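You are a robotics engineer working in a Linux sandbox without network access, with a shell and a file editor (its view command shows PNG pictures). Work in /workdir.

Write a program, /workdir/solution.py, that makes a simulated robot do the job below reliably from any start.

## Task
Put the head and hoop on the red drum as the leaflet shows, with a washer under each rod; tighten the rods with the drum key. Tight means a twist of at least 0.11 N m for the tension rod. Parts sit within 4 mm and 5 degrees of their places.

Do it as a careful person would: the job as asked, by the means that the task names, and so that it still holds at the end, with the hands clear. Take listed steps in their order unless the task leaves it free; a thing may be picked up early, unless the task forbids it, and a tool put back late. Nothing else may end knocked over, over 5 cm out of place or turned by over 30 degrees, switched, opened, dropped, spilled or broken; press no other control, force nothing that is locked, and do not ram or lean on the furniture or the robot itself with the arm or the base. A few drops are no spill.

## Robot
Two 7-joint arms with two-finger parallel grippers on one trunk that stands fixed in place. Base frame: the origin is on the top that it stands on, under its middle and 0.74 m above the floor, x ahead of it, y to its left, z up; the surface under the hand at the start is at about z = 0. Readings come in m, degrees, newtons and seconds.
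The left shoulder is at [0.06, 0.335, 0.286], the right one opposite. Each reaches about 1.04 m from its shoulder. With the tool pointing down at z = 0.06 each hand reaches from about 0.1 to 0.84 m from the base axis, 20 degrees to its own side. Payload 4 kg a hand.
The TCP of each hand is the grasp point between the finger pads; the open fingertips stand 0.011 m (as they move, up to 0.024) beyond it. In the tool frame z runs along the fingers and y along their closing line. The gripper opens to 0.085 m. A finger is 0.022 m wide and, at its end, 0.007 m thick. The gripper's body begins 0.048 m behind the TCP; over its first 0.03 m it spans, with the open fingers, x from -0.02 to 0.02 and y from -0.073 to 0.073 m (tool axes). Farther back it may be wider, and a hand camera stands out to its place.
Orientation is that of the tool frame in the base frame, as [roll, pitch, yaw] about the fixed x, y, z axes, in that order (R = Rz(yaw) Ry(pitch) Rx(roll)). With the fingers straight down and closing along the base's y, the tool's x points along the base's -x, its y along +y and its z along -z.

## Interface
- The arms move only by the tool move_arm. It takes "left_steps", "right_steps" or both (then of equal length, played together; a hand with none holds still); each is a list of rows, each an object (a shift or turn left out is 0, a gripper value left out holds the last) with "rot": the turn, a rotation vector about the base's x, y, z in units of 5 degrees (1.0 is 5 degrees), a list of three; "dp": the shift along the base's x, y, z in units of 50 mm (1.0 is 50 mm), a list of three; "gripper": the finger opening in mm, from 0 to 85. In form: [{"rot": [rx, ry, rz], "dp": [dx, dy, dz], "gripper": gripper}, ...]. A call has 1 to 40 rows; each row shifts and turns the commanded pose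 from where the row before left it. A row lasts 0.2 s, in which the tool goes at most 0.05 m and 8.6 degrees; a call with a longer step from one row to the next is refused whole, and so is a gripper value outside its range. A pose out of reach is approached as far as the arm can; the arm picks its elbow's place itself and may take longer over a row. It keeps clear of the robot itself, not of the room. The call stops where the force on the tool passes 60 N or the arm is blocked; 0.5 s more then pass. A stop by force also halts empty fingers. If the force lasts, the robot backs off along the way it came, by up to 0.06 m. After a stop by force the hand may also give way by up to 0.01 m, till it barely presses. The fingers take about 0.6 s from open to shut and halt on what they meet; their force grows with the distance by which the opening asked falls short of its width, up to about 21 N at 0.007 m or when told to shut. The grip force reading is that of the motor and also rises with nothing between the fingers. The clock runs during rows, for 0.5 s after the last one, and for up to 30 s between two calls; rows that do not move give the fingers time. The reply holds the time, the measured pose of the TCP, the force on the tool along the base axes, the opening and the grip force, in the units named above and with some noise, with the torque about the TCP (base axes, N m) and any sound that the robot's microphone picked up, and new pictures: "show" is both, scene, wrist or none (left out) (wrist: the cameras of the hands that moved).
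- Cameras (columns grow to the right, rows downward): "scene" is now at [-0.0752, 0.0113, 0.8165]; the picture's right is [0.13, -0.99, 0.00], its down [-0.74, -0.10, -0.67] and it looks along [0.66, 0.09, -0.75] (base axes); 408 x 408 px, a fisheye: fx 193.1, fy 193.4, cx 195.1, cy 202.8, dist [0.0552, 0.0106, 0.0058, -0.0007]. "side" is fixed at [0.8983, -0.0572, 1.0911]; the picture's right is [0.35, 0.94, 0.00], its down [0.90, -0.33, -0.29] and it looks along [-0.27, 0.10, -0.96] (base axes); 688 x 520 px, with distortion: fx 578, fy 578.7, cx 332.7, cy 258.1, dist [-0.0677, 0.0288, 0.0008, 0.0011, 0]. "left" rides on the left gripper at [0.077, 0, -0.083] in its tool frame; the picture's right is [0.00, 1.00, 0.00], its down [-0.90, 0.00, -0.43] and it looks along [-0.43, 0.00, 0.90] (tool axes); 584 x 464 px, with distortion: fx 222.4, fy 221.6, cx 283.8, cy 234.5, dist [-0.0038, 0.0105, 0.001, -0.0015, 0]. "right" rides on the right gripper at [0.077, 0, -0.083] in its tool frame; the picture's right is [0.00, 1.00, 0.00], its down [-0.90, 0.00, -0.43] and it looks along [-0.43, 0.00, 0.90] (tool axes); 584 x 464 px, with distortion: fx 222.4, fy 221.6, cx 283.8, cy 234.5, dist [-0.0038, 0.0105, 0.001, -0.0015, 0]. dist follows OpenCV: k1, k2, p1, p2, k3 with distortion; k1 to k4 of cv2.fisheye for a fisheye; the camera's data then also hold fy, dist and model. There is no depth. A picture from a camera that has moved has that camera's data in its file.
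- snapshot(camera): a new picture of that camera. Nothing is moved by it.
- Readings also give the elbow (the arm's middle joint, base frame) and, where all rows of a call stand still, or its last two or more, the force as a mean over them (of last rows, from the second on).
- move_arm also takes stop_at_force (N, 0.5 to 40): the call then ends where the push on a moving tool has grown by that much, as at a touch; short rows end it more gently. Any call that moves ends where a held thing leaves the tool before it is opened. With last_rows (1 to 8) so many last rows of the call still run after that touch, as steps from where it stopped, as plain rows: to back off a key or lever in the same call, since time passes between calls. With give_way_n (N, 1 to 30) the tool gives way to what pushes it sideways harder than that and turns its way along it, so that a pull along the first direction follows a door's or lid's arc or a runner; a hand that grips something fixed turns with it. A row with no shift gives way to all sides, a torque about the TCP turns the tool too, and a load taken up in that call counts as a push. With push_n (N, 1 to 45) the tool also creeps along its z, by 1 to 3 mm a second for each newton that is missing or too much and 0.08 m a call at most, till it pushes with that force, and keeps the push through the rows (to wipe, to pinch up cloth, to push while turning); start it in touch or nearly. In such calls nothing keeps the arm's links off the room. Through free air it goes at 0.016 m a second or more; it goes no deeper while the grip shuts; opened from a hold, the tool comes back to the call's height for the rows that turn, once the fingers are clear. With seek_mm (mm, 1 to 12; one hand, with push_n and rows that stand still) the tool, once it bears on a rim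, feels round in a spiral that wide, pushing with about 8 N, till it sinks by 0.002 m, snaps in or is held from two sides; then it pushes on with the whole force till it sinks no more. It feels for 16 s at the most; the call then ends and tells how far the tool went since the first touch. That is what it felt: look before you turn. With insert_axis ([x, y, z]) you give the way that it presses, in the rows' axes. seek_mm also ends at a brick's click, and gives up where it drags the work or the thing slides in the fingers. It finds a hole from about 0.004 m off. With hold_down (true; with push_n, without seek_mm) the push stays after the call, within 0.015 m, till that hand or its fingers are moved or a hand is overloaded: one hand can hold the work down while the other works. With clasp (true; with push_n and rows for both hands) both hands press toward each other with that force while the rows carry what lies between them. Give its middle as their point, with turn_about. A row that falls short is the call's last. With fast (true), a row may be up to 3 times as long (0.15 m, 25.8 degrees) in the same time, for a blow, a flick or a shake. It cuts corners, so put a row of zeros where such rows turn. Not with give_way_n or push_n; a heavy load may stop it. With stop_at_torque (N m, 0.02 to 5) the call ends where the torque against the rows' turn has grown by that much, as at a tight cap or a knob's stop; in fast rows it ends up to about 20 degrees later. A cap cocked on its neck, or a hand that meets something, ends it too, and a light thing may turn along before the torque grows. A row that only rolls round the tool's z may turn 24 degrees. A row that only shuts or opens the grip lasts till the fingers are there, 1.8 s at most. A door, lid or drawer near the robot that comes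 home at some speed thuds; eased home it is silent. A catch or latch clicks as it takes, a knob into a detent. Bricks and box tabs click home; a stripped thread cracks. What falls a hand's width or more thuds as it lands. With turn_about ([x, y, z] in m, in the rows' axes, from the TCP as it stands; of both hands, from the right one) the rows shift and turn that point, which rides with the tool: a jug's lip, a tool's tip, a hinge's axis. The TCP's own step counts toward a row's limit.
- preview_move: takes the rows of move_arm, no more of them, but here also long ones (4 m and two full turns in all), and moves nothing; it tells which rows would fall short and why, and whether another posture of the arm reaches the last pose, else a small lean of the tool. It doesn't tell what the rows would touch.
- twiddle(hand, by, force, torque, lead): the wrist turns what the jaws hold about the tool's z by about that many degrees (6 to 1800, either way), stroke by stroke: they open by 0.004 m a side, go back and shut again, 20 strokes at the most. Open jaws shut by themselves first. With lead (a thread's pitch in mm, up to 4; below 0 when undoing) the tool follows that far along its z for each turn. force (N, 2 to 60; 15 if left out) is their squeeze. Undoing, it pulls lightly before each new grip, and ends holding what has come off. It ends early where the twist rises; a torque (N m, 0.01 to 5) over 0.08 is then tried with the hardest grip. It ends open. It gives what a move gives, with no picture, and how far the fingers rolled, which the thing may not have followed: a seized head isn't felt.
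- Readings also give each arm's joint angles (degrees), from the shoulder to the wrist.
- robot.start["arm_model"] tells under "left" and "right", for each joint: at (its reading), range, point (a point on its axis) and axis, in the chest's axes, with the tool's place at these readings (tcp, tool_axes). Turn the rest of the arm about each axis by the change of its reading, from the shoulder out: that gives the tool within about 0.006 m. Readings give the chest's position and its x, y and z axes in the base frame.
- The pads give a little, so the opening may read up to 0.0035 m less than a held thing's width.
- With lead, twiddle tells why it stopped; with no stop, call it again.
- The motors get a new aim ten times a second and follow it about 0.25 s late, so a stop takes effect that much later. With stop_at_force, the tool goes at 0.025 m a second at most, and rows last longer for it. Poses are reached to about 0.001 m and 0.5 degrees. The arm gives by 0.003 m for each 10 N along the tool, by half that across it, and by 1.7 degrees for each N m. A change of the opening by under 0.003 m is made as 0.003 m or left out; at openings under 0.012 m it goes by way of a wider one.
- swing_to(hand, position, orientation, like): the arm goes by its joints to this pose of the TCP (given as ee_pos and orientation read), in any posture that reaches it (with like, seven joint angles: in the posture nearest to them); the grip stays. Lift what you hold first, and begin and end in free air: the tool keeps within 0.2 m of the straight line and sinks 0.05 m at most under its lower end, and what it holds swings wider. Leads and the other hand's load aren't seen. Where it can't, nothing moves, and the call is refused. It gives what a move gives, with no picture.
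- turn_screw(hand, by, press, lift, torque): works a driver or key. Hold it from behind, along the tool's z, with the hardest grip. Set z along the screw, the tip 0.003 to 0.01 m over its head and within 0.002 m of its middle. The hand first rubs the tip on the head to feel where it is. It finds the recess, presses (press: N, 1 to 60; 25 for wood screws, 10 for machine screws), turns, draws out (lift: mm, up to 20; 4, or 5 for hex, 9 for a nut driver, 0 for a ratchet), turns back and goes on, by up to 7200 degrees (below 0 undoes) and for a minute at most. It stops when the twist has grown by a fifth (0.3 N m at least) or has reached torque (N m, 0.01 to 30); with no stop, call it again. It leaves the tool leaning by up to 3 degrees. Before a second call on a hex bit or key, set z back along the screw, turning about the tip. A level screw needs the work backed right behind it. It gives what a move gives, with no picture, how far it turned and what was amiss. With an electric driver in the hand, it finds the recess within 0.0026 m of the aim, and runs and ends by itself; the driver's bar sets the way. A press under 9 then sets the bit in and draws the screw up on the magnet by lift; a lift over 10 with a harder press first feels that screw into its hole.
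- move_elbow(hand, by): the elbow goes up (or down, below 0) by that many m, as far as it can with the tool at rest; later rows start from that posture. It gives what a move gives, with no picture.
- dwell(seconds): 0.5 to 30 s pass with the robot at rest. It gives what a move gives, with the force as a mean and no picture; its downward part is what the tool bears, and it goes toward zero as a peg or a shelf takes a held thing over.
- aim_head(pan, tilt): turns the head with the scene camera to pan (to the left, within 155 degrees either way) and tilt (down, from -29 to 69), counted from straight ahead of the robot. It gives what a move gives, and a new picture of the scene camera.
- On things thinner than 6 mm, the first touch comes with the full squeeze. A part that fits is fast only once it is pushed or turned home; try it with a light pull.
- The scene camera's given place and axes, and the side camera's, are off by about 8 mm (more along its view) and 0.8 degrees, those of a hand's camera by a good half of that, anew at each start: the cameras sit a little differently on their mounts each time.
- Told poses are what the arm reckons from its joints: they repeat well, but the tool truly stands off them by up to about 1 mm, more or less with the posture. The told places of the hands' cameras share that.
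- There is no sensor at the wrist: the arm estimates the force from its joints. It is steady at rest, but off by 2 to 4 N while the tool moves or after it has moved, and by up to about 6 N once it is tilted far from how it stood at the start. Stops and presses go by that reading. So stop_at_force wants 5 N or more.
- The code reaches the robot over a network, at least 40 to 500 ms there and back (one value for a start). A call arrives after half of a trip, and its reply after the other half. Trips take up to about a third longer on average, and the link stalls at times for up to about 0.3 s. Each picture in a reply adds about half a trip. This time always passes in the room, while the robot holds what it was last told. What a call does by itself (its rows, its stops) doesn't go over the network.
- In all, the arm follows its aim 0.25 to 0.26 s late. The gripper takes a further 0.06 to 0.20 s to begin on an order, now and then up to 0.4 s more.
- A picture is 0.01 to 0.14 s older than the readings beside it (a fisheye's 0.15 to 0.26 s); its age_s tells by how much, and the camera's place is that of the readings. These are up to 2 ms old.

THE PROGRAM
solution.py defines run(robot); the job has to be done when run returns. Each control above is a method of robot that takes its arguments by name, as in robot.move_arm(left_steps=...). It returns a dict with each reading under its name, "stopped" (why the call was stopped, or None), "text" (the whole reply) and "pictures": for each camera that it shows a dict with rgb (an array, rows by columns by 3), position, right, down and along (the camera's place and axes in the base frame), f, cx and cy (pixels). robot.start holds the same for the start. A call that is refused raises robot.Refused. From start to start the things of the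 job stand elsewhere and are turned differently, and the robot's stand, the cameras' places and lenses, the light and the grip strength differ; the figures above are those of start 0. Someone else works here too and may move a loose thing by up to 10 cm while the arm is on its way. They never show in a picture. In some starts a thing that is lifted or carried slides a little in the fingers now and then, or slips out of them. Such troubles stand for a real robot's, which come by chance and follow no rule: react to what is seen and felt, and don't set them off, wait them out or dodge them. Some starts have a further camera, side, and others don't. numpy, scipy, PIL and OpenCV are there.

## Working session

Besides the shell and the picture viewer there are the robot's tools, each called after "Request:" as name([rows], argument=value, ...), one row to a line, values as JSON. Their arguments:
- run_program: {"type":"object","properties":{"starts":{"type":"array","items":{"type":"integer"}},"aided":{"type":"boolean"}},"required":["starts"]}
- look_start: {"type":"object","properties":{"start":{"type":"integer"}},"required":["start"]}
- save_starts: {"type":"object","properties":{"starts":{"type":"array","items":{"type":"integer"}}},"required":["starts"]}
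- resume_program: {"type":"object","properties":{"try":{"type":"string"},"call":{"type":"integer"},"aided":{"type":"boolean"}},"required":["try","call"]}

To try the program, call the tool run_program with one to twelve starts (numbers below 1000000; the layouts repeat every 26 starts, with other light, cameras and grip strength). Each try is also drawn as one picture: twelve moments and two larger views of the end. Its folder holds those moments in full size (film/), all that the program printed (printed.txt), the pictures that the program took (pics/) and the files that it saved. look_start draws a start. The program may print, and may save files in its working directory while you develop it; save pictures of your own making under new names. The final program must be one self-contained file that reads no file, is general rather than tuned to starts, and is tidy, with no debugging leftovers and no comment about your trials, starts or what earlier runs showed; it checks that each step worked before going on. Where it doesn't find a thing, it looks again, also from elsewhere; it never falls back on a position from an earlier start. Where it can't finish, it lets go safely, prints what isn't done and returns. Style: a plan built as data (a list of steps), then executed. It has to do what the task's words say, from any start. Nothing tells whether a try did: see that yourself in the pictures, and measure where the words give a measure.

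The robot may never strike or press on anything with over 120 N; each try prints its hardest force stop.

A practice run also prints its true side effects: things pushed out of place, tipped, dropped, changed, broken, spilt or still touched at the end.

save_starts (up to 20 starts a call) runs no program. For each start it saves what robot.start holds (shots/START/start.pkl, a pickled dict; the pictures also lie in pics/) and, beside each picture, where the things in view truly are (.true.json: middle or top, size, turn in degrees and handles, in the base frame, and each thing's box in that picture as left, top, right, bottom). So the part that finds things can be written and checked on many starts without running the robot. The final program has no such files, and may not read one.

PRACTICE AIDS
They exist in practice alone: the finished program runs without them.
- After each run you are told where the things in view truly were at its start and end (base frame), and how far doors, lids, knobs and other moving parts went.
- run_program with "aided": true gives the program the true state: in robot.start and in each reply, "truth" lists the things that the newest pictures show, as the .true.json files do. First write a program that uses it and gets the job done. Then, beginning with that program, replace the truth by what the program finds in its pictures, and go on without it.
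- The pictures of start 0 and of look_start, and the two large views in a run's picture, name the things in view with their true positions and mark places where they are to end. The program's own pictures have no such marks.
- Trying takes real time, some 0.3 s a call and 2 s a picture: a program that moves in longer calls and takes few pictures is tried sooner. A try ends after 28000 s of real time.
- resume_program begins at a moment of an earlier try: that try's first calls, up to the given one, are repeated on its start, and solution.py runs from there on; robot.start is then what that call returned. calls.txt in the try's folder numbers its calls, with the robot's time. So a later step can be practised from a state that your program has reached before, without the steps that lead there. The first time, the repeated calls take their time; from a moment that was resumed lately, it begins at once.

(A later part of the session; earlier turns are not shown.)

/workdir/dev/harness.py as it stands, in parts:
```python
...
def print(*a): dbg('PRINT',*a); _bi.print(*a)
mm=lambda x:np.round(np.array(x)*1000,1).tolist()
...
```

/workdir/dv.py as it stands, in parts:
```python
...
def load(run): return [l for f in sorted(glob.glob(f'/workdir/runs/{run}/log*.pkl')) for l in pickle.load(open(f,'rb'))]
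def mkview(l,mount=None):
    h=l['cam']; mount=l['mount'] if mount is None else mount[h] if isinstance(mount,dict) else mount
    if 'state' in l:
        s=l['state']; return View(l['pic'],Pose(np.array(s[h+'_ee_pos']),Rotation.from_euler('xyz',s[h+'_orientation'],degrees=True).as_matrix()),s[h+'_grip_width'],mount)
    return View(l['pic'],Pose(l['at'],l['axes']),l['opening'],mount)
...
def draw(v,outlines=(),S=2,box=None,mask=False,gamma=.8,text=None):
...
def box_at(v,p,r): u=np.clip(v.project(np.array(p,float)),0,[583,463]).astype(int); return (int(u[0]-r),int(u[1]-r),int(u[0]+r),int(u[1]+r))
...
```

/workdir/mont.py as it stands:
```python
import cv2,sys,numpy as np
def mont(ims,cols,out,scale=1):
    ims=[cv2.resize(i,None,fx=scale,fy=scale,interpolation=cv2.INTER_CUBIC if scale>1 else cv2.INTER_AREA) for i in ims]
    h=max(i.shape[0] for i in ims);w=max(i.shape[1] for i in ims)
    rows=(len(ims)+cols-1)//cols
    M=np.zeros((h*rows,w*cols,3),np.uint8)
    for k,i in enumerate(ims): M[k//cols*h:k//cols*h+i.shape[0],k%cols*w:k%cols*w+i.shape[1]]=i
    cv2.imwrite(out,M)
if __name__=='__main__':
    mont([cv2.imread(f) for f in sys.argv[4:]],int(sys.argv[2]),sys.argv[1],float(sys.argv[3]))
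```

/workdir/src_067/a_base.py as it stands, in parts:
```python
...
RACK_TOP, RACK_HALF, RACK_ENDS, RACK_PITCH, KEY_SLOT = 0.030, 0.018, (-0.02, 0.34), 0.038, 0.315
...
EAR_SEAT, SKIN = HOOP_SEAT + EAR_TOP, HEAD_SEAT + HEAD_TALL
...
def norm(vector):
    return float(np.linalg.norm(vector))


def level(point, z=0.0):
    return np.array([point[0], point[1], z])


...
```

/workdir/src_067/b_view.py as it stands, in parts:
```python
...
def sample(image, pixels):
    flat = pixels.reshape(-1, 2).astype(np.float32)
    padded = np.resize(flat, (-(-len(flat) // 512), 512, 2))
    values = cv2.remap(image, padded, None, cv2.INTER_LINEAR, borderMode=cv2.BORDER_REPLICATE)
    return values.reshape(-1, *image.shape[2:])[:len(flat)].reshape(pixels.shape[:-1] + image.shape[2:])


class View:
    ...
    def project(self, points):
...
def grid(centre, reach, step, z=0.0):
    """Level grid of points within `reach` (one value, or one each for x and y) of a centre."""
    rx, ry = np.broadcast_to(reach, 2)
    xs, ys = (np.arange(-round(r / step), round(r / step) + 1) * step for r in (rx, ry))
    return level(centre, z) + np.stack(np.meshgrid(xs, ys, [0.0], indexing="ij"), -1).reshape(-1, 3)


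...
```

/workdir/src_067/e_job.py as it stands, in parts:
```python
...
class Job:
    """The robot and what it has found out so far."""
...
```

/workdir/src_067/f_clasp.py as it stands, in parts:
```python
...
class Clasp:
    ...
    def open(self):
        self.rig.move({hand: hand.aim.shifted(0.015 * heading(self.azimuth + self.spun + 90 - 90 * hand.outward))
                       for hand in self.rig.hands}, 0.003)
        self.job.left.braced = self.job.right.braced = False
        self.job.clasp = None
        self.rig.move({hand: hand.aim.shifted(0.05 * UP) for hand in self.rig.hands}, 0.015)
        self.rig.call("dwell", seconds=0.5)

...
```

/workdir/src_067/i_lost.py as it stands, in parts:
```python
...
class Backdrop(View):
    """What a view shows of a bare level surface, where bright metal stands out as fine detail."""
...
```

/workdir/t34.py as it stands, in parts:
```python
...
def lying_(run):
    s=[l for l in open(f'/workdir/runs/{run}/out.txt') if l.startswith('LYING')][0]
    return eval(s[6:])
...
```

Request:
run_program(starts=[85,70,95,3,17,44,58,100], aided=true)

```text
start 85: the program ran to its end; ended at 317 s after 167 calls; force stops 0; side effects: none; picture: runs/072_start85/film.png
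truly, at the start (base frame, m): drum shell middle [0.504, -0.034, 0.05], turned -89.0 degrees; drum head middle [0.56, -0.295, 0.069], turned 90.0 degrees; drum hoop middle [0.508, 0.228, 0.015], turned -2.0 degrees; sleeved washer middle [0.694, -0.17, 0.033], turned 90.0 degrees; sleeved washer middle [0.694, -0.132, 0.033], turned 90.0 degrees; sleeved washer middle [0.694, -0.094, 0.033], turned 90.0 degrees; sleeved washer middle [0.694, -0.056, 0.033], turned 90.0 degrees; tension rod middle [0.694, -0.018, 0.03], turned 90.0 degrees; tension rod middle [0.694, 0.02, 0.03], turned 90.0 degrees; tension rod middle [0.694, 0.058, 0.03], turned 90.0 degrees; tension rod middle [0.694, 0.096, 0.03], turned 90.0 degrees; leaflet middle [0.241, -0.052, 0.133], turned 96.0 degrees
truly, at the end (base frame, m): drum shell middle [0.504, -0.034, 0.05], turned -89.0 degrees; drum head middle [0.505, -0.035, 0.093], turned 90.0 degrees; drum hoop middle [0.505, -0.036, 0.098], turned 91.0 degrees; sleeved washer middle [0.624, -0.32, 0.006], turned 61.0 degrees; sleeved washer middle [0.659, -0.114, 0.006], turned 108.0 degrees; sleeved washer middle [0.69, -0.174, 0.036], turned 137.0 degrees; sleeved washer middle [0.659, -0.057, 0.006], turned 74.0 degrees; tension rod middle [0.694, -0.018, 0.03], turned 90.0 degrees; tension rod middle [0.694, 0.02, 0.03], turned 90.0 degrees; tension rod middle [0.694, 0.058, 0.03], turned 90.0 degrees; tension rod middle [0.694, 0.096, 0.03], turned 90.0 degrees; drum key middle [0.694, 0.145, 0.05], turned -180.0 degrees; yellow patch lead middle [0.415, 0.532, 0.004]; yellow patch plug middle [0.276, 0.508, 0.008], turned -90.0 degrees; green patch lead middle [0.415, 0.625, 0.004]; yellow patch plug middle [0.276, 0.556, 0.008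], turned -90.0 degrees

start 70: the program ran to its end; ended at 363 s after 173 calls; force stops 0; side effects: none; picture: runs/072_start70/film.png
truly, at the start (base frame, m): drum shell middle [0.524, -0.066, 0.05], turned -178.0 degrees; drum head middle [0.56, -0.295, 0.069], turned 90.0 degrees; drum hoop middle [0.554, 0.322, 0.015], turned -156.0 degrees; sleeved washer middle [0.694, -0.17, 0.033], turned 90.0 degrees; sleeved washer middle [0.694, -0.132, 0.033], turned 90.0 degrees; sleeved washer middle [0.694, -0.094, 0.033], turned 90.0 degrees; sleeved washer middle [0.694, -0.056, 0.033], turned 90.0 degrees; tension rod middle [0.694, -0.018, 0.03], turned 90.0 degrees; tension rod middle [0.694, 0.02, 0.03], turned 90.0 degrees; tension rod middle [0.694, 0.058, 0.03], turned 90.0 degrees; tension rod middle [0.694, 0.096, 0.03], turned 90.0 degrees; leaflet middle [0.221, -0.022, 0.133], turned 102.0 degrees; drum key middle [0.694, 0.145, 0.05], turned -180.0 degrees
truly, at the end (base frame, m): drum shell middle [0.524, -0.066, 0.05], turned -178.0 degrees; drum head middle [0.524, -0.065, 0.093], turned 75.0 degrees; drum hoop middle [0.523, -0.066, 0.098], turned -177.0 degrees; sleeved washer middle [0.515, -0.045, 0.109], turned -34.0 degrees; sleeved washer middle [0.559, -0.107, 0.108], turned 78.0 degrees; sleeved washer middle [0.531, -0.097, 0.108], turned 1.0 degrees; sleeved washer middle [0.655, -0.136, 0.006], turned 20.0 degrees; tension rod middle [0.694, -0.018, 0.03], turned 90.0 degrees; tension rod middle [0.694, 0.02, 0.03], turned 90.0 degrees; tension rod middle [0.694, 0.058, 0.03], turned 90.0 degrees; tension rod middle [0.694, 0.096, 0.03], turned 90.0 degrees; yellow patch lead middle [0.415, 0.532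, 0.004]; yellow patch plug middle [0.276, 0.508, 0.008], turned -90.0 degrees; drum key middle [0.694, 0.145, 0.05], turned -180.0 degrees; green patch lead middle [0.415, 0.625, 0.004]; yellow patch plug middle [0.276, 0.556, 0.008], turned -90.0 degrees

start 95: the program ran to its end; ended at 319 s after 162 calls; force stops 0; side effects: tom washer1 on the floor; picture: runs/072_start95/film.png
truly, at the start (base frame, m): drum shell middle [0.488, -0.043, 0.05], turned 174.0 degrees; drum head middle [0.56, -0.295, 0.069], turned 90.0 degrees; drum hoop middle [0.517, 0.357, 0.015], turned -5.0 degrees; sleeved washer middle [0.694, -0.17, 0.033], turned 90.0 degrees; sleeved washer middle [0.694, -0.132, 0.033], turned 90.0 degrees; sleeved washer middle [0.694, -0.094, 0.033], turned 90.0 degrees; sleeved washer middle [0.694, -0.056, 0.033], turned 90.0 degrees; tension rod middle [0.694, -0.018, 0.03], turned 90.0 degrees; tension rod middle [0.694, 0.02, 0.03], turned 90.0 degrees; tension rod middle [0.694, 0.058, 0.03], turned 90.0 degrees; tension rod middle [0.694, 0.096, 0.03], turned 90.0 degrees; leaflet middle [0.236, -0.01, 0.133], turned 83.0 degrees; drum key middle [0.694, 0.145, 0.05], turned -180.0 degrees
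truly, at the end (base frame, m):

start 3: the program ran to its end; ended at 314 s after 160 calls; force stops 0; side effects: none; picture: runs/072_start3/film.png
truly, at the start (base frame, m): drum shell middle [0.504, -0.006, 0.05], turned -119.0 degrees; drum head middle [0.56, -0.295, 0.069], turned 90.0 degrees; drum hoop middle [0.506, 0.3, 0.015], turned 21.0 degrees; sleeved washer middle [0.694, -0.17, 0.033], turned 90.0 degrees; sleeved washer middle [0.694, -0.132, 0.033], turned 90.0 degrees; sleeved washer middle [0.694, -0.094, 0.033], turned 90.0 degrees; sleeved washer middle [0.694, -0.056, 0.033], turned 90.0 degrees; tension rod middle [0.694, -0.018, 0.03], turned 90.0 degrees; tension rod middle [0.694, 0.02, 0.03], turned 90.0 degrees; tension rod middle [0.694, 0.058, 0.03], turned 90.0 degrees; tension rod middle [0.694, 0.096, 0.03], turned 90.0 degrees; leaflet middle [0.199, -0.042, 0.133], turned 97.0 degrees; drum key middle [0.694, 0.145, 0.05], turned -180.0 degrees; yellow patch lead middle [0.415, 0.532, 0.004]; yellow patch plug middle [0.276, 0.508, 0.008], turned -90.0 degrees; yellow patch plug middle [0.276, 0.556, 0.008], turned -90.0 degrees
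truly, at the end (base frame, m): drum shell middle [0.504, -0.006, 0.05], turned -119.0 degrees; drum head middle [0.504, -0.005, 0.093], turned 90.0 degrees; drum hoop middle [0.503, -0.005, 0.098], turned 62.0 degrees; sleeved washer middle [0.694, -0.17, 0.033], turned 87.0 degrees; sleeved washer middle [0.737, -0.222, 0.006], turned -141.0 degrees; sleeved washer middle [0.522, -0.083, 0.108], turned -147.0 degrees; sleeved washer middle [0.596, -0.059, 0.006], turned 95.0 degrees; tension rod middle [0.694, -0.018, 0.03], turned 90.0 degrees; tension rod middle [0.694, 0.02, 0.03], turned 90.0 degrees; tension rod middle [0.694, 0.058, 0.03], turned 90.0 degrees; tension rod middle [0.694, 0.096, 0.03], turned 90.0 degrees; drum key middle [0.694, 0.145, 0.05], turned -180.0 degrees; yellow patch lead middle [0.415, 0.532, 0.004]; yellow patch plug middle [0.276, 0.508, 0.008], turned -90.0 degrees; yellow patch plug middle [0.276, 0.556, 0.008], turned -90.0 degrees; green patch lead middle [0.415, 0.625, 0.004]

start 17: the program ran to its end; ended at 395 s after 170 calls; force stops 0; side effects: none; picture: runs/072_start17/film.png
truly, at the start (base frame, m): drum shell middle [0.488, -0.042, 0.05], turned 174.0 degrees; drum head middle [0.56, -0.295, 0.069], turned 90.0 degrees; drum hoop middle [0.517, 0.357, 0.015], turned -5.0 degrees; sleeved washer middle [0.694, -0.17, 0.033], turned 90.0 degrees; sleeved washer middle [0.694, -0.132, 0.033], turned 90.0 degrees; sleeved washer middle [0.694, -0.094, 0.033], turned 90.0 degrees; sleeved washer middle [0.694, -0.056, 0.033], turned 90.0 degrees; tension rod middle [0.694, -0.018, 0.03], turned 90.0 degrees; tension rod middle [0.694, 0.02, 0.03], turned 90.0 degrees; tension rod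 middle [0.694, 0.058, 0.03], turned 90.0 degrees; tension rod middle [0.694, 0.096, 0.03], turned 90.0 degrees; leaflet middle [0.236, -0.01, 0.133], turned 83.0 degrees; drum key middle [0.694, 0.145, 0.05], turned -180.0 degrees
truly, at the end (base frame, m): drum shell middle [0.488, -0.042, 0.05], turned 174.0 degrees; drum head middle [0.488, -0.042, 0.093], turned 75.0 degrees; drum hoop middle [0.487, -0.041, 0.098], turned -6.0 degrees; sleeved washer middle [0.702, -0.44, 0.007], turned 100.0 degrees; sleeved washer middle [0.552, -0.191, 0.007], turned -89.0 degrees; sleeved washer middle [0.642, 0.012, 0.007], turned 42.0 degrees; sleeved washer middle [0.686, -0.056, 0.036], turned 91.0 degrees; tension rod middle [0.694, -0.018, 0.03], turned 90.0 degrees; tension rod middle [0.694, 0.02, 0.03], turned 90.0 degrees; tension rod middle [0.694, 0.058, 0.03], turned 90.0 degrees; tension rod middle [0.694, 0.096, 0.03], turned 90.0 degrees; drum key middle [0.694, 0.145, 0.05], turned -180.0 degrees; yellow patch lead middle [0.415, 0.532, 0.004]; yellow patch plug middle [0.276, 0.508, 0.008], turned -90.0 degrees; yellow patch plug middle [0.276, 0.556, 0.008], turned -90.0 degrees; green patch lead middle [0.415, 0.625, 0.004]

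start 44: the program ran to its end; ended at 320 s after 165 calls; force stops 0; side effects: tom washer0 on the floor; picture: runs/072_start44/film.png
truly, at the start (base frame, m): drum shell middle [0.524, -0.066, 0.05], turned -178.0 degrees; drum head middle [0.56, -0.295, 0.069], turned 90.0 degrees; drum hoop middle [0.554, 0.322, 0.015], turned -155.0 degrees; sleeved washer middle [0.694, -0.17, 0.033], turned 90.0 degrees; sleeved washer middle [0.694, -0.132, 0.033], turned 90.0 degrees; sleeved washer middle [0.694, -0.094, 0.033], turned 90.0 degrees; sleeved washer middle [0.694, -0.056, 0.033], turned 90.0 degrees; tension rod middle [0.694, -0.018, 0.03], turned 90.0 degrees; tension rod middle [0.694, 0.02, 0.03], turned 90.0 degrees; tension rod middle [0.694, 0.058, 0.03], turned 90.0 degrees; tension rod middle [0.694, 0.096, 0.03], turned 90.0 degrees; leaflet middle [0.221, -0.022, 0.133], turned 102.0 degrees; drum key middle [0.694, 0.145, 0.05], turned -180.0 degrees
truly, at the end (base frame, m): drum shell middle [0.524, -0.066, 0.05], turned -178.0 degrees; drum head middle [0.524, -0.064, 0.093], turned 75.0 degrees; drum hoop middle [0.524, -0.065, 0.098], turned -178.0 degrees; sleeved washer middle [0.803, -0.589, -0.734], turned -105.0 degrees; sleeved washer middle [0.649, -0.121, 0.007], turned 92.0 degrees; sleeved washer middle [0.513, -0.133, 0.108], turned -25.0 degrees; sleeved washer middle [0.502, 0.145, 0.006], turned -4.0 degrees; tension rod middle [0.694, -0.017, 0.03], turned 90.0 degrees; tension rod middle [0.694, 0.02, 0.03], turned 90.0 degrees; tension rod middle [0.694, 0.058, 0.03], turned 90.0 degrees; tension rod middle [0.694, 0.096, 0.03], turned 90.0 degrees; drum key middle [0.694, 0.145, 0.05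], turned -180.0 degrees; microphone barrel middle [0.34, -0.63, 0.052], turned -90.0 degrees; leaflet middle [0.221, -0.022, 0.133], turned 102.0 degrees; yellow patch lead middle [0.415, 0.532, 0.004]; microphone body middle [0.37, -0.73, 0.024], turned -90.0 degrees

start 58: the program ran to its end; ended at 324 s after 169 calls; force stops 0; side effects: tom washer0 on the floor; picture: runs/072_start58/film.png
truly, at the start (base frame, m): drum shell middle [0.485, 0.038, 0.05], turned -109.0 degrees; drum head middle [0.56, -0.295, 0.069], turned 90.0 degrees; drum hoop middle [0.547, 0.34, 0.015], turned -26.0 degrees; sleeved washer middle [0.694, -0.17, 0.033], turned 90.0 degrees; sleeved washer middle [0.694, -0.132, 0.033], turned 90.0 degrees; sleeved washer middle [0.694, -0.094, 0.033], turned 90.0 degrees; sleeved washer middle [0.694, -0.056, 0.033], turned 90.0 degrees; tension rod middle [0.694, -0.018, 0.03], turned 90.0 degrees; tension rod middle [0.694, 0.02, 0.03], turned 90.0 degrees; tension rod middle [0.694, 0.058, 0.03], turned 90.0 degrees; tension rod middle [0.694, 0.096, 0.03], turned 90.0 degrees; leaflet middle [0.241, -0.033, 0.133], turned 88.0 degrees; drum key middle [0.694, 0.145, 0.05], turned -180.0 degrees
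truly, at the end (base frame, m): drum shell middle [0.485, 0.038, 0.05], turned -109.0 degrees; drum head middle [0.485, 0.039, 0.093], turned 90.0 degrees; drum hoop middle [0.484, 0.038, 0.098], turned -20.0 degrees; sleeved washer middle [1.615, 0.459, -0.734], turned -159.0 degrees; sleeved washer middle [0.696, -0.141, 0.036], turned 100.0 degrees; sleeved washer middle [0.647, -0.163, 0.006], turned -161.0 degrees; sleeved washer middle [0.633, -0.077, 0.006], turned 26.0 degrees; tension rod middle [0.694, -0.018, 0.03], turned 90.0 degrees; tension rod middle [0.694, 0.02, 0.03], turned 90.0 degrees; tension rod middle [0.694, 0.058, 0.03], turned 90.0 degrees; tension rod middle [0.694, 0.096, 0.03], turned 90.0 degrees; drum key middle [0.694, 0.145, 0.05], turned -180.0 degrees; yellow patch lead middle [0.415, 0.532, 0.004]; yellow patch plug middle [0.276, 0.508, 0.008], turned -90.0 degrees; green patch lead middle [0.415, 0.625, 0.004]; yellow patch plug middle [0.276, 0.556, 0.008], turned -90.0 degrees

start 100: the program ran to its end; ended at 332 s after 157 calls; force stops 0; side effects: tom washer3 on the floor; picture: runs/072_start100/film.png
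truly, at the start (base frame, m): drum shell middle [0.513, 0.019, 0.05], turned -66.0 degrees; drum head middle [0.56, -0.295, 0.069], turned 90.0 degrees; drum hoop middle [0.514, 0.329, 0.015], turned -89.0 degrees; sleeved washer middle [0.694, -0.17, 0.033], turned 90.0 degrees; sleeved washer middle [0.694, -0.132, 0.033], turned 90.0 degrees; sleeved washer middle [0.694, -0.094, 0.033], turned 90.0 degrees; sleeved washer middle [0.694, -0.056, 0.033], turned 90.0 degrees; tension rod middle [0.694, -0.018, 0.03], turned 90.0 degrees; tension rod middle [0.694, 0.02, 0.03], turned 90.0 degrees; tension rod middle [0.694, 0.058, 0.03], turned 90.0 degrees; tension rod middle [0.694, 0.096, 0.03], turned 90.0 degrees; leaflet middle [0.243, -0.026, 0.133], turned 94.0 degrees; drum key middle [0.694, 0.145, 0.05], turned -180.0 degrees
truly, at the end (base frame, m):
```

```bash
cd /workdir && cp final_067.py solution.py; for s in 85 70 95 3 17 44 58 100; do echo == $s; grep -E "DROP|LIE|TROUBLE|FAIL|GAVE" runs/072_start$s/out.txt | cut -c1-420; done
```

```text
== 85
DROP 0 u0.48 7 14 near [660.4, -112.4, 210.0]
DROP 1 u0.31 8 15 near [650.7, -106.3, 210.0]
DROP 2 u0.23 5 12 near [694.8, -95.6, 210.0]
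DROP 3 u0.28 7 14 near [681.6, -62.4, 210.0]
LIE [([0.624, -0.32, 0.006], 61.0, 180, [0.0, 0.011]), ([0.659, -0.114, 0.006], 108.0, 0, [0.0, 0.011]), ([0.69, -0.174, 0.036], 137.0, 180, [0.03, 0.041]), ([0.659, -0.057, 0.006], 74.0, 180, [0.0, 0.011])] drum [505.3, -36.0, 0.0]
== 70
DROP 0 u0.83 13 20 near [593.2, 8.1, 210.0]
DROP 1 u0.48 12 19 near [600.0, -79.9, 210.0]
DROP 2 u0.71 18 25 near [512.3, -128.5, 210.0]
DROP 3 u0.50 7 14 near [662.2, -81.8, 210.0]
LIE [([0.515, -0.045, 0.109], -34.0, 90, [0.102, 0.116]), ([0.559, -0.107, 0.108], 78.0, 180, [0.102, 0.113]), ([0.531, -0.097, 0.108], 1.0, 180, [0.102, 0.113]), ([0.655, -0.136, 0.006], 20.0, 0, [0.0, 0.011])] drum [524.7, -65.4, 0.0]
== 95
DROP 0 u0.80 11 18 near [566.3, 20.9, 210.0]
DROP 1 u0.25 6 13 near [677.8, -122.3, 210.0]
DROP 2 u0.02 0 7 near [693.7, -94.3, 99.7]
DROP 3 u0.43 11 18 near [646.5, -78.0, 210.0]
LIE [] drum [488.4, -42.7, 0.0]
== 3
DROP 0 u0.28 4 11 near [693.7, -170.5, 210.0]
DROP 1 u0.34 7 14 near [663.0, -99.8, 210.0]
DROP 2 u0.71 24 31 near [477.0, -48.8, 210.0]
DROP 3 u0.28 8 15 near [670.7, -62.0, 210.0]
LIE [([0.694, -0.17, 0.033], 87.0, 0, [0.027, 0.038]), ([0.737, -0.222, 0.006], -141.0, 180, [0.0, 0.011]), ([0.522, -0.083, 0.108], -147.0, 180, [0.102, 0.113]), ([0.596, -0.059, 0.006], 95.0, 41, [-0.004, 0.017])] drum [504.2, -6.4, 0.0]
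== 17
DROP 0 u0.40 5 12 near [694.2, -169.6, 210.0]
DROP 1 u0.11 2 9 near [693.9, -131.5, 154.5]
DROP 2 u0.48 12 19 near [584.2, -98.0, 210.0]
DROP 3 u0.27 7 14 near [678.2, -62.7, 210.0]
LIE [([0.702, -0.44, 0.007], 100.0, 90, [0.0, 0.014]), ([0.552, -0.191, 0.007], -89.0, 90, [-0.003, 0.017]), ([0.642, 0.012, 0.007], 42.0, 90, [-0.003, 0.017]), ([0.686, -0.056, 0.036], 91.0, 41, [0.026, 0.047])] drum [488.6, -42.3, 0.0]
== 44
DROP 0 u0.65 10 17 near [622.0, -43.1, 210.0]
DROP 1 u0.15 3 10 near [694.4, -131.4, 182.4]
DROP 2 u0.75 19 26 near [498.8, -130.5, 210.0]
DROP 3 u0.45 6 13 near [678.3, -67.6, 210.0]
LIE [([0.803, -0.589, -0.734], -105.0, 180, [-0.74, -0.729]), ([0.649, -0.121, 0.007], 92.0, 90, [0.0, 0.014]), ([0.513, -0.133, 0.108], -25.0, 41, [0.098, 0.119]), ([0.502, 0.145, 0.006], -4.0, 180, [0.0, 0.011])] drum [525.0, -65.3, 0.0]
== 58
DROP 0 u0.24 3 10 near [693.0, -170.4, 182.3]
DROP 1 u0.23 5 12 near [693.5, -131.6, 210.0]
DROP 2 u0.49 17 24 near [555.3, -53.4, 210.0]
DROP 3 u0.40 11 18 near [643.8, -55.2, 210.0]
LIE [([1.615, 0.459, -0.734], -159.0, 180, [-0.74, -0.729]), ([0.696, -0.141, 0.036], 100.0, 0, [0.03, 0.041]), ([0.647, -0.163, 0.006], -161.0, 180, [0.0, 0.011]), ([0.633, -0.077, 0.006], 26.0, 0, [0.0, 0.011])] drum [484.3, 37.9, 0.0]
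== 100
DROP 0 u0.18 3 10 near [695.1, -169.6, 182.1]
DROP 1 u0.46 13 20 near [589.4, -60.8, 210.0]
DROP 2 u0.72 17 24 near [520.6, -78.3, 210.0]
DROP 3 u0.30 7 14 near [682.5, -51.1, 210.0]
LIE [] drum [513.0, 18.7, 0.0]
```

```bash
cd /workdir && cat > dw.py <<'E'
from dv import *
import re
def wdata(runs=('85','70','3','17','44','58')):
    out=[]
    for s in runs:
        run=f'072_start{s}'; L=load(run)
        lie=[l for l in open(f'runs/{run}/out.txt') if l.startswith('LIE')][0]
        T=eval(lie[4:lie.index(' drum')])
        cl=[l for l in L if 'close' in l]; ov=[l for l in L if l['tag']=='over']
        items=[]
        for a,b in zip(cl[::2],cl[1::2]):
            t=min(T,key=lambda t:norm(level(np.array(t[0])-a['close'])))
            if t[0][2]<0: continue
            items.append((t,a['close'],(a,b)))
        out.append((s,ov,items))
    return out
class _H: pass
def mkjob(run,idx='07'):
    st=pickle.load(open(glob.glob(f'/workdir/runs/{run}/state_{idx}_*.pkl')[0],'rb'))
    job=Job.__new__(Job)
    def un(o):
        if isinstance(o,tuple) and o and isinstance(o[0],str) and o[0]=='DC': return globals()[o[1]](**{k:un(v) for k,v in o[2].items()})
        if isinstance(o,list): return [un(x) for x in o]
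        if isinstance(o,dict): return {k:un(v) for k,v in o.items()}
        return o
    for k,v in st['job'].items(): setattr(job,k,un(v))
    return job
E
python3 - <<'E'
from dw import *
ims=[]
for s,ov,items in wdata():
    for t,place,ls in items:
        for l in ls:
            v=mkview(l); ims.append(draw(v,S=4,box=box_at(v,t[0],20),gamma=.7,text=f'{s} t{t[2]} z{t[0][2]}'))
print(len(ims))
while len(ims)%10: ims.append(ims[0]*0)
cv2.imwrite('v/a.png',np.vstack([np.hstack(ims[i:i+10]) for i in range(0,len(ims),10)]))
E
```

```text
44
```

View /workdir/v/a.png

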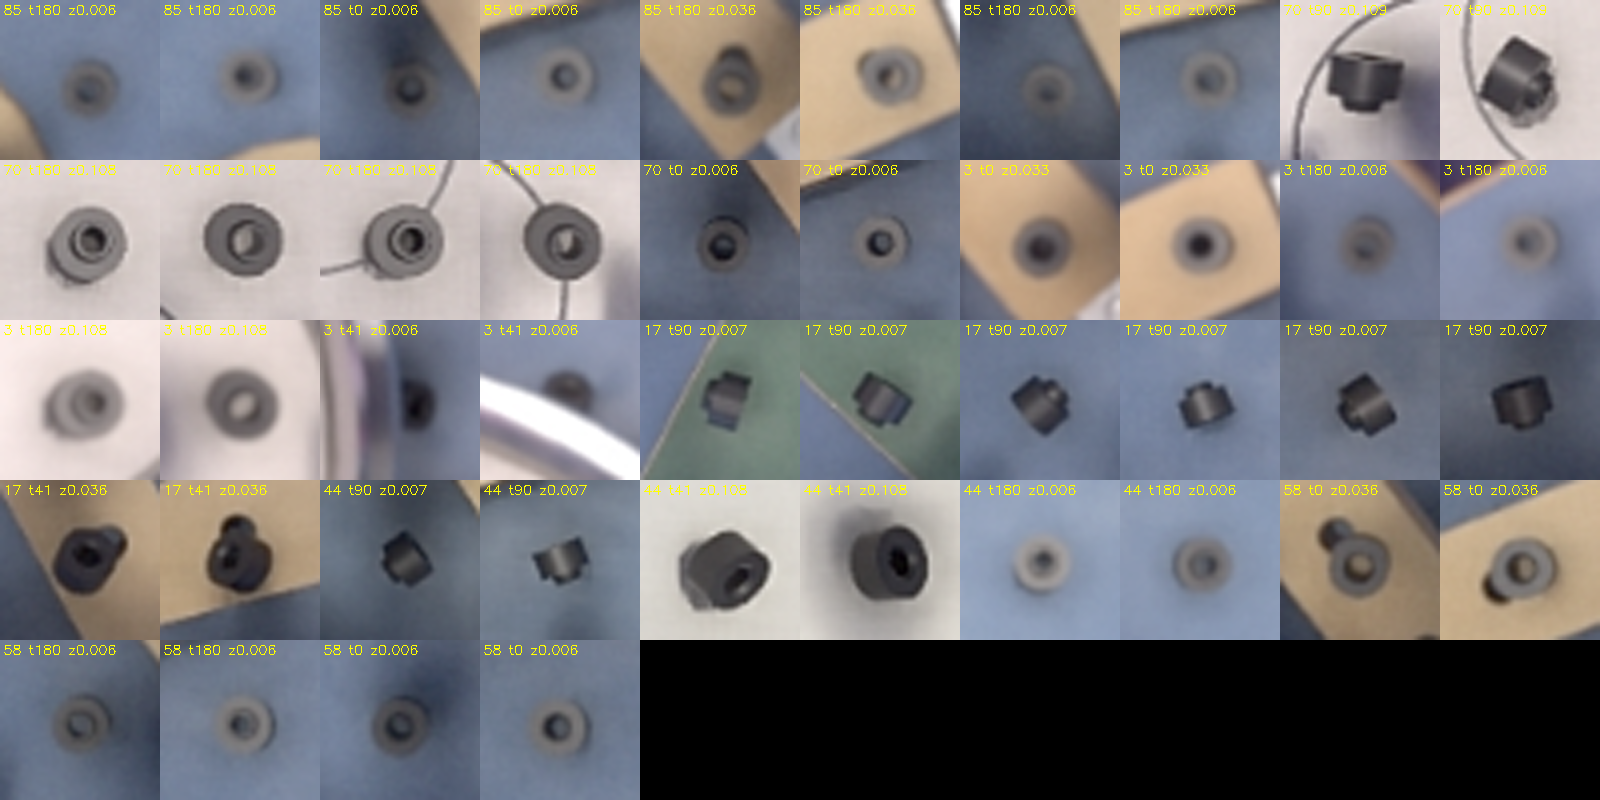

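```bash
cd /workdir && cat > tw1.py <<'E'
from dw import *
import sys
def blots(self,n=3,K=15,wc=3.0):
    points=grid(self.eye,0.16,0.002,self.floor+0.006)
    px=self.project(points)
    rgb=sample(cv2.GaussianBlur(self.picture['rgb'],(0,0),0.7),px).reshape(161,161,3)
    free=sample(self.open_sight,px).reshape(161,161)
    d=np.log((rgb+20.0)/(cv2.medianBlur(rgb,K)+20.0))
    lum=d.mean(2); chroma=np.linalg.norm(d-lum[...,None],axis=2)
    odd=np.minimum(np.hypot(lum,wc*chroma),0.35)*free
    disc=cv2.GaussianBlur(odd,(0,0),2.0); wide=cv2.GaussianBlur(odd,(0,0),6.0)
    busy=(disc-wide).ravel().copy(); found=[]
    im=busy.reshape(161,161).copy()
    while len(found)<n:
        found.append((busy.max(),points[busy.argmax()]))
        busy[np.linalg.norm(points-found[-1][1],axis=1)<0.02]=-1
    return found,im,rgb,free
if __name__=='__main__':
  rows=[]
  for s,ov,items in wdata():
    job=mkjob(f'072_start{s}'); T=[np.array(t[0][0]) for t in items]
    print('==',s,[mm(t) for t in T]); row_=[]
    for i,l in enumerate(ov+[ov[4]]):
        floor=SKIN if i==0 else RACK_TOP if i==7 else 0.0
        b=Backdrop(job,mkview(l),floor)
        f,im,rgb,free=blots(b,5)
        def tag(p):
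            d=min(norm(t-p) for t in T); return '*' if d<0.01 else ' '
        print('  ',i,' '.join(f'{v:.3f}{tag(p)}({p[0]:.3f},{p[1]:.3f})' for v,p in f if v>0.02))
        o=rgb[...,::-1].copy(); o[free<.5]//=3
        row_.append(np.vstack([o,cv2.cvtColor(np.clip(im*1500,0,255).astype(np.uint8),cv2.COLOR_GRAY2BGR)]))
    rows.append(np.hstack(row_))
  cv2.imwrite('v/a.png',np.vstack(rows[:3]))
E
python3 tw1.py
```

```text
== 85 [[624.0, -320.0, 6.0], [659.0, -114.0, 6.0], [690.0, -174.0, 36.0], [659.0, -57.0, 6.0]]
   0 0.171 (0.450,-0.044) 0.159 (0.482,-0.098) 0.152 (0.426,-0.016) 0.083 (0.478,-0.122) 0.065 (0.416,-0.056)
   1 0.172 (0.380,-0.028) 0.161 (0.512,-0.332) 0.139 (0.506,-0.312) 0.128 (0.398,-0.122) 0.090 (0.396,-0.102)
   2 0.196*(0.658,-0.061) 0.187*(0.660,-0.115) 0.181*(0.626,-0.321) 0.106 (0.438,-0.143) 0.090 (0.524,-0.251)
   3 0.180*(0.660,-0.117) 0.179*(0.660,-0.059) 0.175 (0.540,-0.169) 0.070 (0.534,0.099) 0.043 (0.728,-0.133)
   4 0.209*(0.659,-0.056) 0.181*(0.659,-0.112) 0.154 (0.663,0.134) 0.091 (0.663,0.008) 0.064 (0.663,0.098)
   5 0.174*(0.657,-0.054) 0.081 (0.575,0.064) 0.072 (0.681,0.192) 0.068 (0.545,0.176) 0.066 (0.455,0.074)
   6 0.162 (0.377,-0.049) 0.133 (0.389,0.019) 0.119 (0.397,0.055) 0.062 (0.383,0.175) 0.051 (0.573,0.069)
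   7 0.183 (0.671,0.122) 0.182 (0.669,-0.096) 0.174 (0.669,-0.044) 0.163 (0.707,0.110) 0.143 (0.709,0.038)
== 70 [[515.0, -45.0, 109.0], [559.0, -107.0, 108.0], [531.0, -97.0, 108.0], [655.0, -136.0, 6.0]]
   0 0.216*(0.559,-0.107) 0.208*(0.531,-0.097) 0.203*(0.515,-0.045) 0.165 (0.449,-0.043) 0.128 (0.473,-0.077)
   1 0.175 (0.399,-0.065) 0.154 (0.509,-0.321) 0.138 (0.419,-0.149) 0.120 (0.521,-0.337) 0.114 (0.397,-0.045)
   2 0.197*(0.654,-0.135) 0.120 (0.558,-0.237) 0.077 (0.618,-0.297) 0.068 (0.460,-0.173) 0.067 (0.538,-0.241)
   3 0.187*(0.656,-0.136) 0.114 (0.560,-0.196) 0.102 (0.552,0.072) 0.074 (0.668,-0.176) 0.058 (0.654,-0.078)
   4 0.147 (0.663,0.131) 0.103 (0.663,0.009) 0.072 (0.633,0.003) 0.056 (0.595,0.045) 0.045 (0.721,0.127)
   5 0.089 (0.463,0.044) 0.064 (0.511,0.060) 0.057 (0.593,0.036) 0.054 (0.553,0.092) 0.054 (0.667,0.152)
   6 0.182 (0.409,-0.020) 0.167 (0.399,-0.074) 0.126 (0.409,0.006) 0.081 (0.415,0.026) 0.075 (0.403,0.144)
   7 0.182 (0.671,0.121) 0.160 (0.709,0.111) 0.143 (0.709,0.039) 0.129 (0.711,0.091) 0.129 (0.673,0.013)
== 3 [[694.0, -170.0, 33.0], [737.0, -222.0, 6.0], [522.0, -83.0, 108.0], [596.0, -59.0, 6.0]]
   0 0.205*(0.522,-0.081) 0.167 (0.452,-0.013) 0.166 (0.486,-0.067) 0.136 (0.424,0.011) 0.082 (0.482,-0.095)
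   1 0.115 (0.504,-0.305) 0.080 (0.364,-0.037) 0.070 (0.324,-0.131) 0.058 (0.374,-0.225) 0.054 (0.384,-0.065)
   2 0.186*(0.735,-0.223) 0.110 (0.509,-0.267) 0.089 (0.441,-0.113) 0.082 (0.539,-0.239) 0.067 (0.619,-0.293)
   3 0.053 (0.725,-0.133) 0.052 (0.665,0.147) 0.049 (0.667,0.125) 0.047 (0.639,-0.069) 0.042 (0.727,0.111)
   4 0.150 (0.663,0.138) 0.094 (0.663,0.006) 0.064 (0.629,0.000) 0.046 (0.721,0.062) 0.046 (0.665,0.118)
   5 0.070 (0.543,0.204) 0.048 (0.681,0.192) 0.046 (0.623,0.086) 0.045 (0.495,0.118) 0.041 (0.527,0.236)
   6 0.103 (0.379,-0.014) 0.066 (0.443,0.106) 0.061 (0.325,0.116) 0.055 (0.371,0.212) 0.055 (0.453,0.124)
   7 0.188 (0.671,0.122) 0.170 (0.709,0.110) 0.141 (0.681,0.042) 0.135 (0.711,0.090) 0.135 (0.711,0.058)
== 17 [[702.0, -440.0, 7.0], [552.0, -191.0, 7.0], [642.0, 12.0, 7.0], [686.0, -56.0, 36.0]]
   0 0.171 (0.408,-0.022) 0.156 (0.434,-0.052) 0.142 (0.468,-0.104) 0.089 (0.462,-0.128) 0.060 (0.398,-0.040)
   1 0.203*(0.552,-0.191) 0.161 (0.360,-0.029) 0.158 (0.366,-0.079) 0.145 (0.516,-0.331) 0.130 (0.506,-0.313)
   2 0.206*(0.552,-0.191) 0.102 (0.516,-0.257) 0.058 (0.408,-0.143) 0.055 (0.610,-0.175) 0.053 (0.560,-0.235)
   3 0.201*(0.642,0.012) 0.173*(0.554,-0.192) 0.133 (0.534,0.082) 0.055 (0.588,-0.114) 0.046 (0.614,-0.052)
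   4 0.178*(0.640,0.012) 0.157 (0.662,0.138) 0.084 (0.664,0.118) 0.078 (0.662,0.008) 0.064 (0.606,0.016)
   5 0.205*(0.642,0.011) 0.080 (0.424,0.071) 0.067 (0.444,0.069) 0.065 (0.532,0.171) 0.046 (0.512,0.115)
   6 0.168 (0.361,-0.044) 0.155 (0.387,0.044) 0.097 (0.311,0.222) 0.082 (0.389,0.024) 0.064 (0.349,0.206)
   7 0.179 (0.670,0.124) 0.154 (0.708,0.112) 0.148*(0.686,-0.054) 0.137 (0.710,0.092) 0.136 (0.680,0.044)
== 44 [[649.0, -121.0, 7.0], [513.0, -133.0, 108.0], [502.0, 145.0, 6.0]]
   0 0.191*(0.514,-0.133) 0.164 (0.448,-0.043) 0.145 (0.498,-0.149) 0.121 (0.474,-0.075) 0.054 (0.436,-0.079)
   1 0.176 (0.400,-0.059) 0.160 (0.512,-0.325) 0.126 (0.420,-0.149) 0.125 (0.504,-0.305) 0.107 (0.416,-0.129)
   2 0.206*(0.650,-0.120) 0.123 (0.560,-0.236) 0.079 (0.620,-0.296) 0.070 (0.460,-0.172) 0.061 (0.540,-0.240)
   3 0.179*(0.649,-0.122) 0.108 (0.553,0.072) 0.093 (0.561,-0.196) 0.060 (0.653,-0.078) 0.048 (0.669,0.018)
   4 0.201*(0.650,-0.119) 0.165 (0.664,0.137) 0.110 (0.664,0.007) 0.089 (0.666,0.117) 0.058 (0.594,0.045)
   5 0.200*(0.502,0.145) 0.088 (0.468,0.043) 0.075 (0.510,0.059) 0.070 (0.668,0.157) 0.067 (0.592,0.035)
   6 0.211*(0.501,0.145) 0.173 (0.399,-0.073) 0.153 (0.411,-0.017) 0.126 (0.411,0.005) 0.084 (0.415,0.025)
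   7 0.178 (0.672,0.121) 0.166 (0.708,0.111) 0.140 (0.710,0.043) 0.133 (0.712,0.091) 0.129 (0.672,0.011)
== 58 [[696.0, -141.0, 36.0], [647.0, -163.0, 6.0], [633.0, -77.0, 6.0]]
   0 0.149 (0.402,0.020) 0.146 (0.460,0.100) 0.143 (0.426,0.048) 0.068 (0.398,0.040) 0.060 (0.456,0.122)
   1 0.176 (0.354,0.051) 0.054 (0.358,-0.175) 0.053 (0.354,-0.025) 0.042 (0.508,-0.079) 0.037 (0.346,-0.207)
   2 0.204*(0.646,-0.161) 0.203*(0.632,-0.077) 0.110 (0.510,-0.079) 0.098 (0.422,-0.069) 0.057 (0.528,-0.173)
   3 0.207*(0.632,-0.078) 0.105 (0.558,0.138) 0.065 (0.616,0.104) 0.061 (0.666,0.152) 0.048 (0.608,0.048)
   4 0.205*(0.632,-0.078) 0.128 (0.664,0.140) 0.090 (0.662,0.008) 0.049 (0.722,0.130) 0.048 (0.608,0.016)
   5 0.088 (0.611,0.032) 0.055 (0.519,0.256) 0.039 (0.603,0.122) 0.031 (0.605,0.196) 0.031 (0.663,0.152)
   6 0.160 (0.356,0.022) 0.113 (0.282,0.180) 0.070 (0.470,0.158) 0.063 (0.410,0.162) 0.058 (0.346,0.258)
   7 0.174 (0.670,0.122) 0.158 (0.708,0.112) 0.143 (0.710,0.092) 0.138 (0.708,0.038) 0.132 (0.712,-0.126)
```

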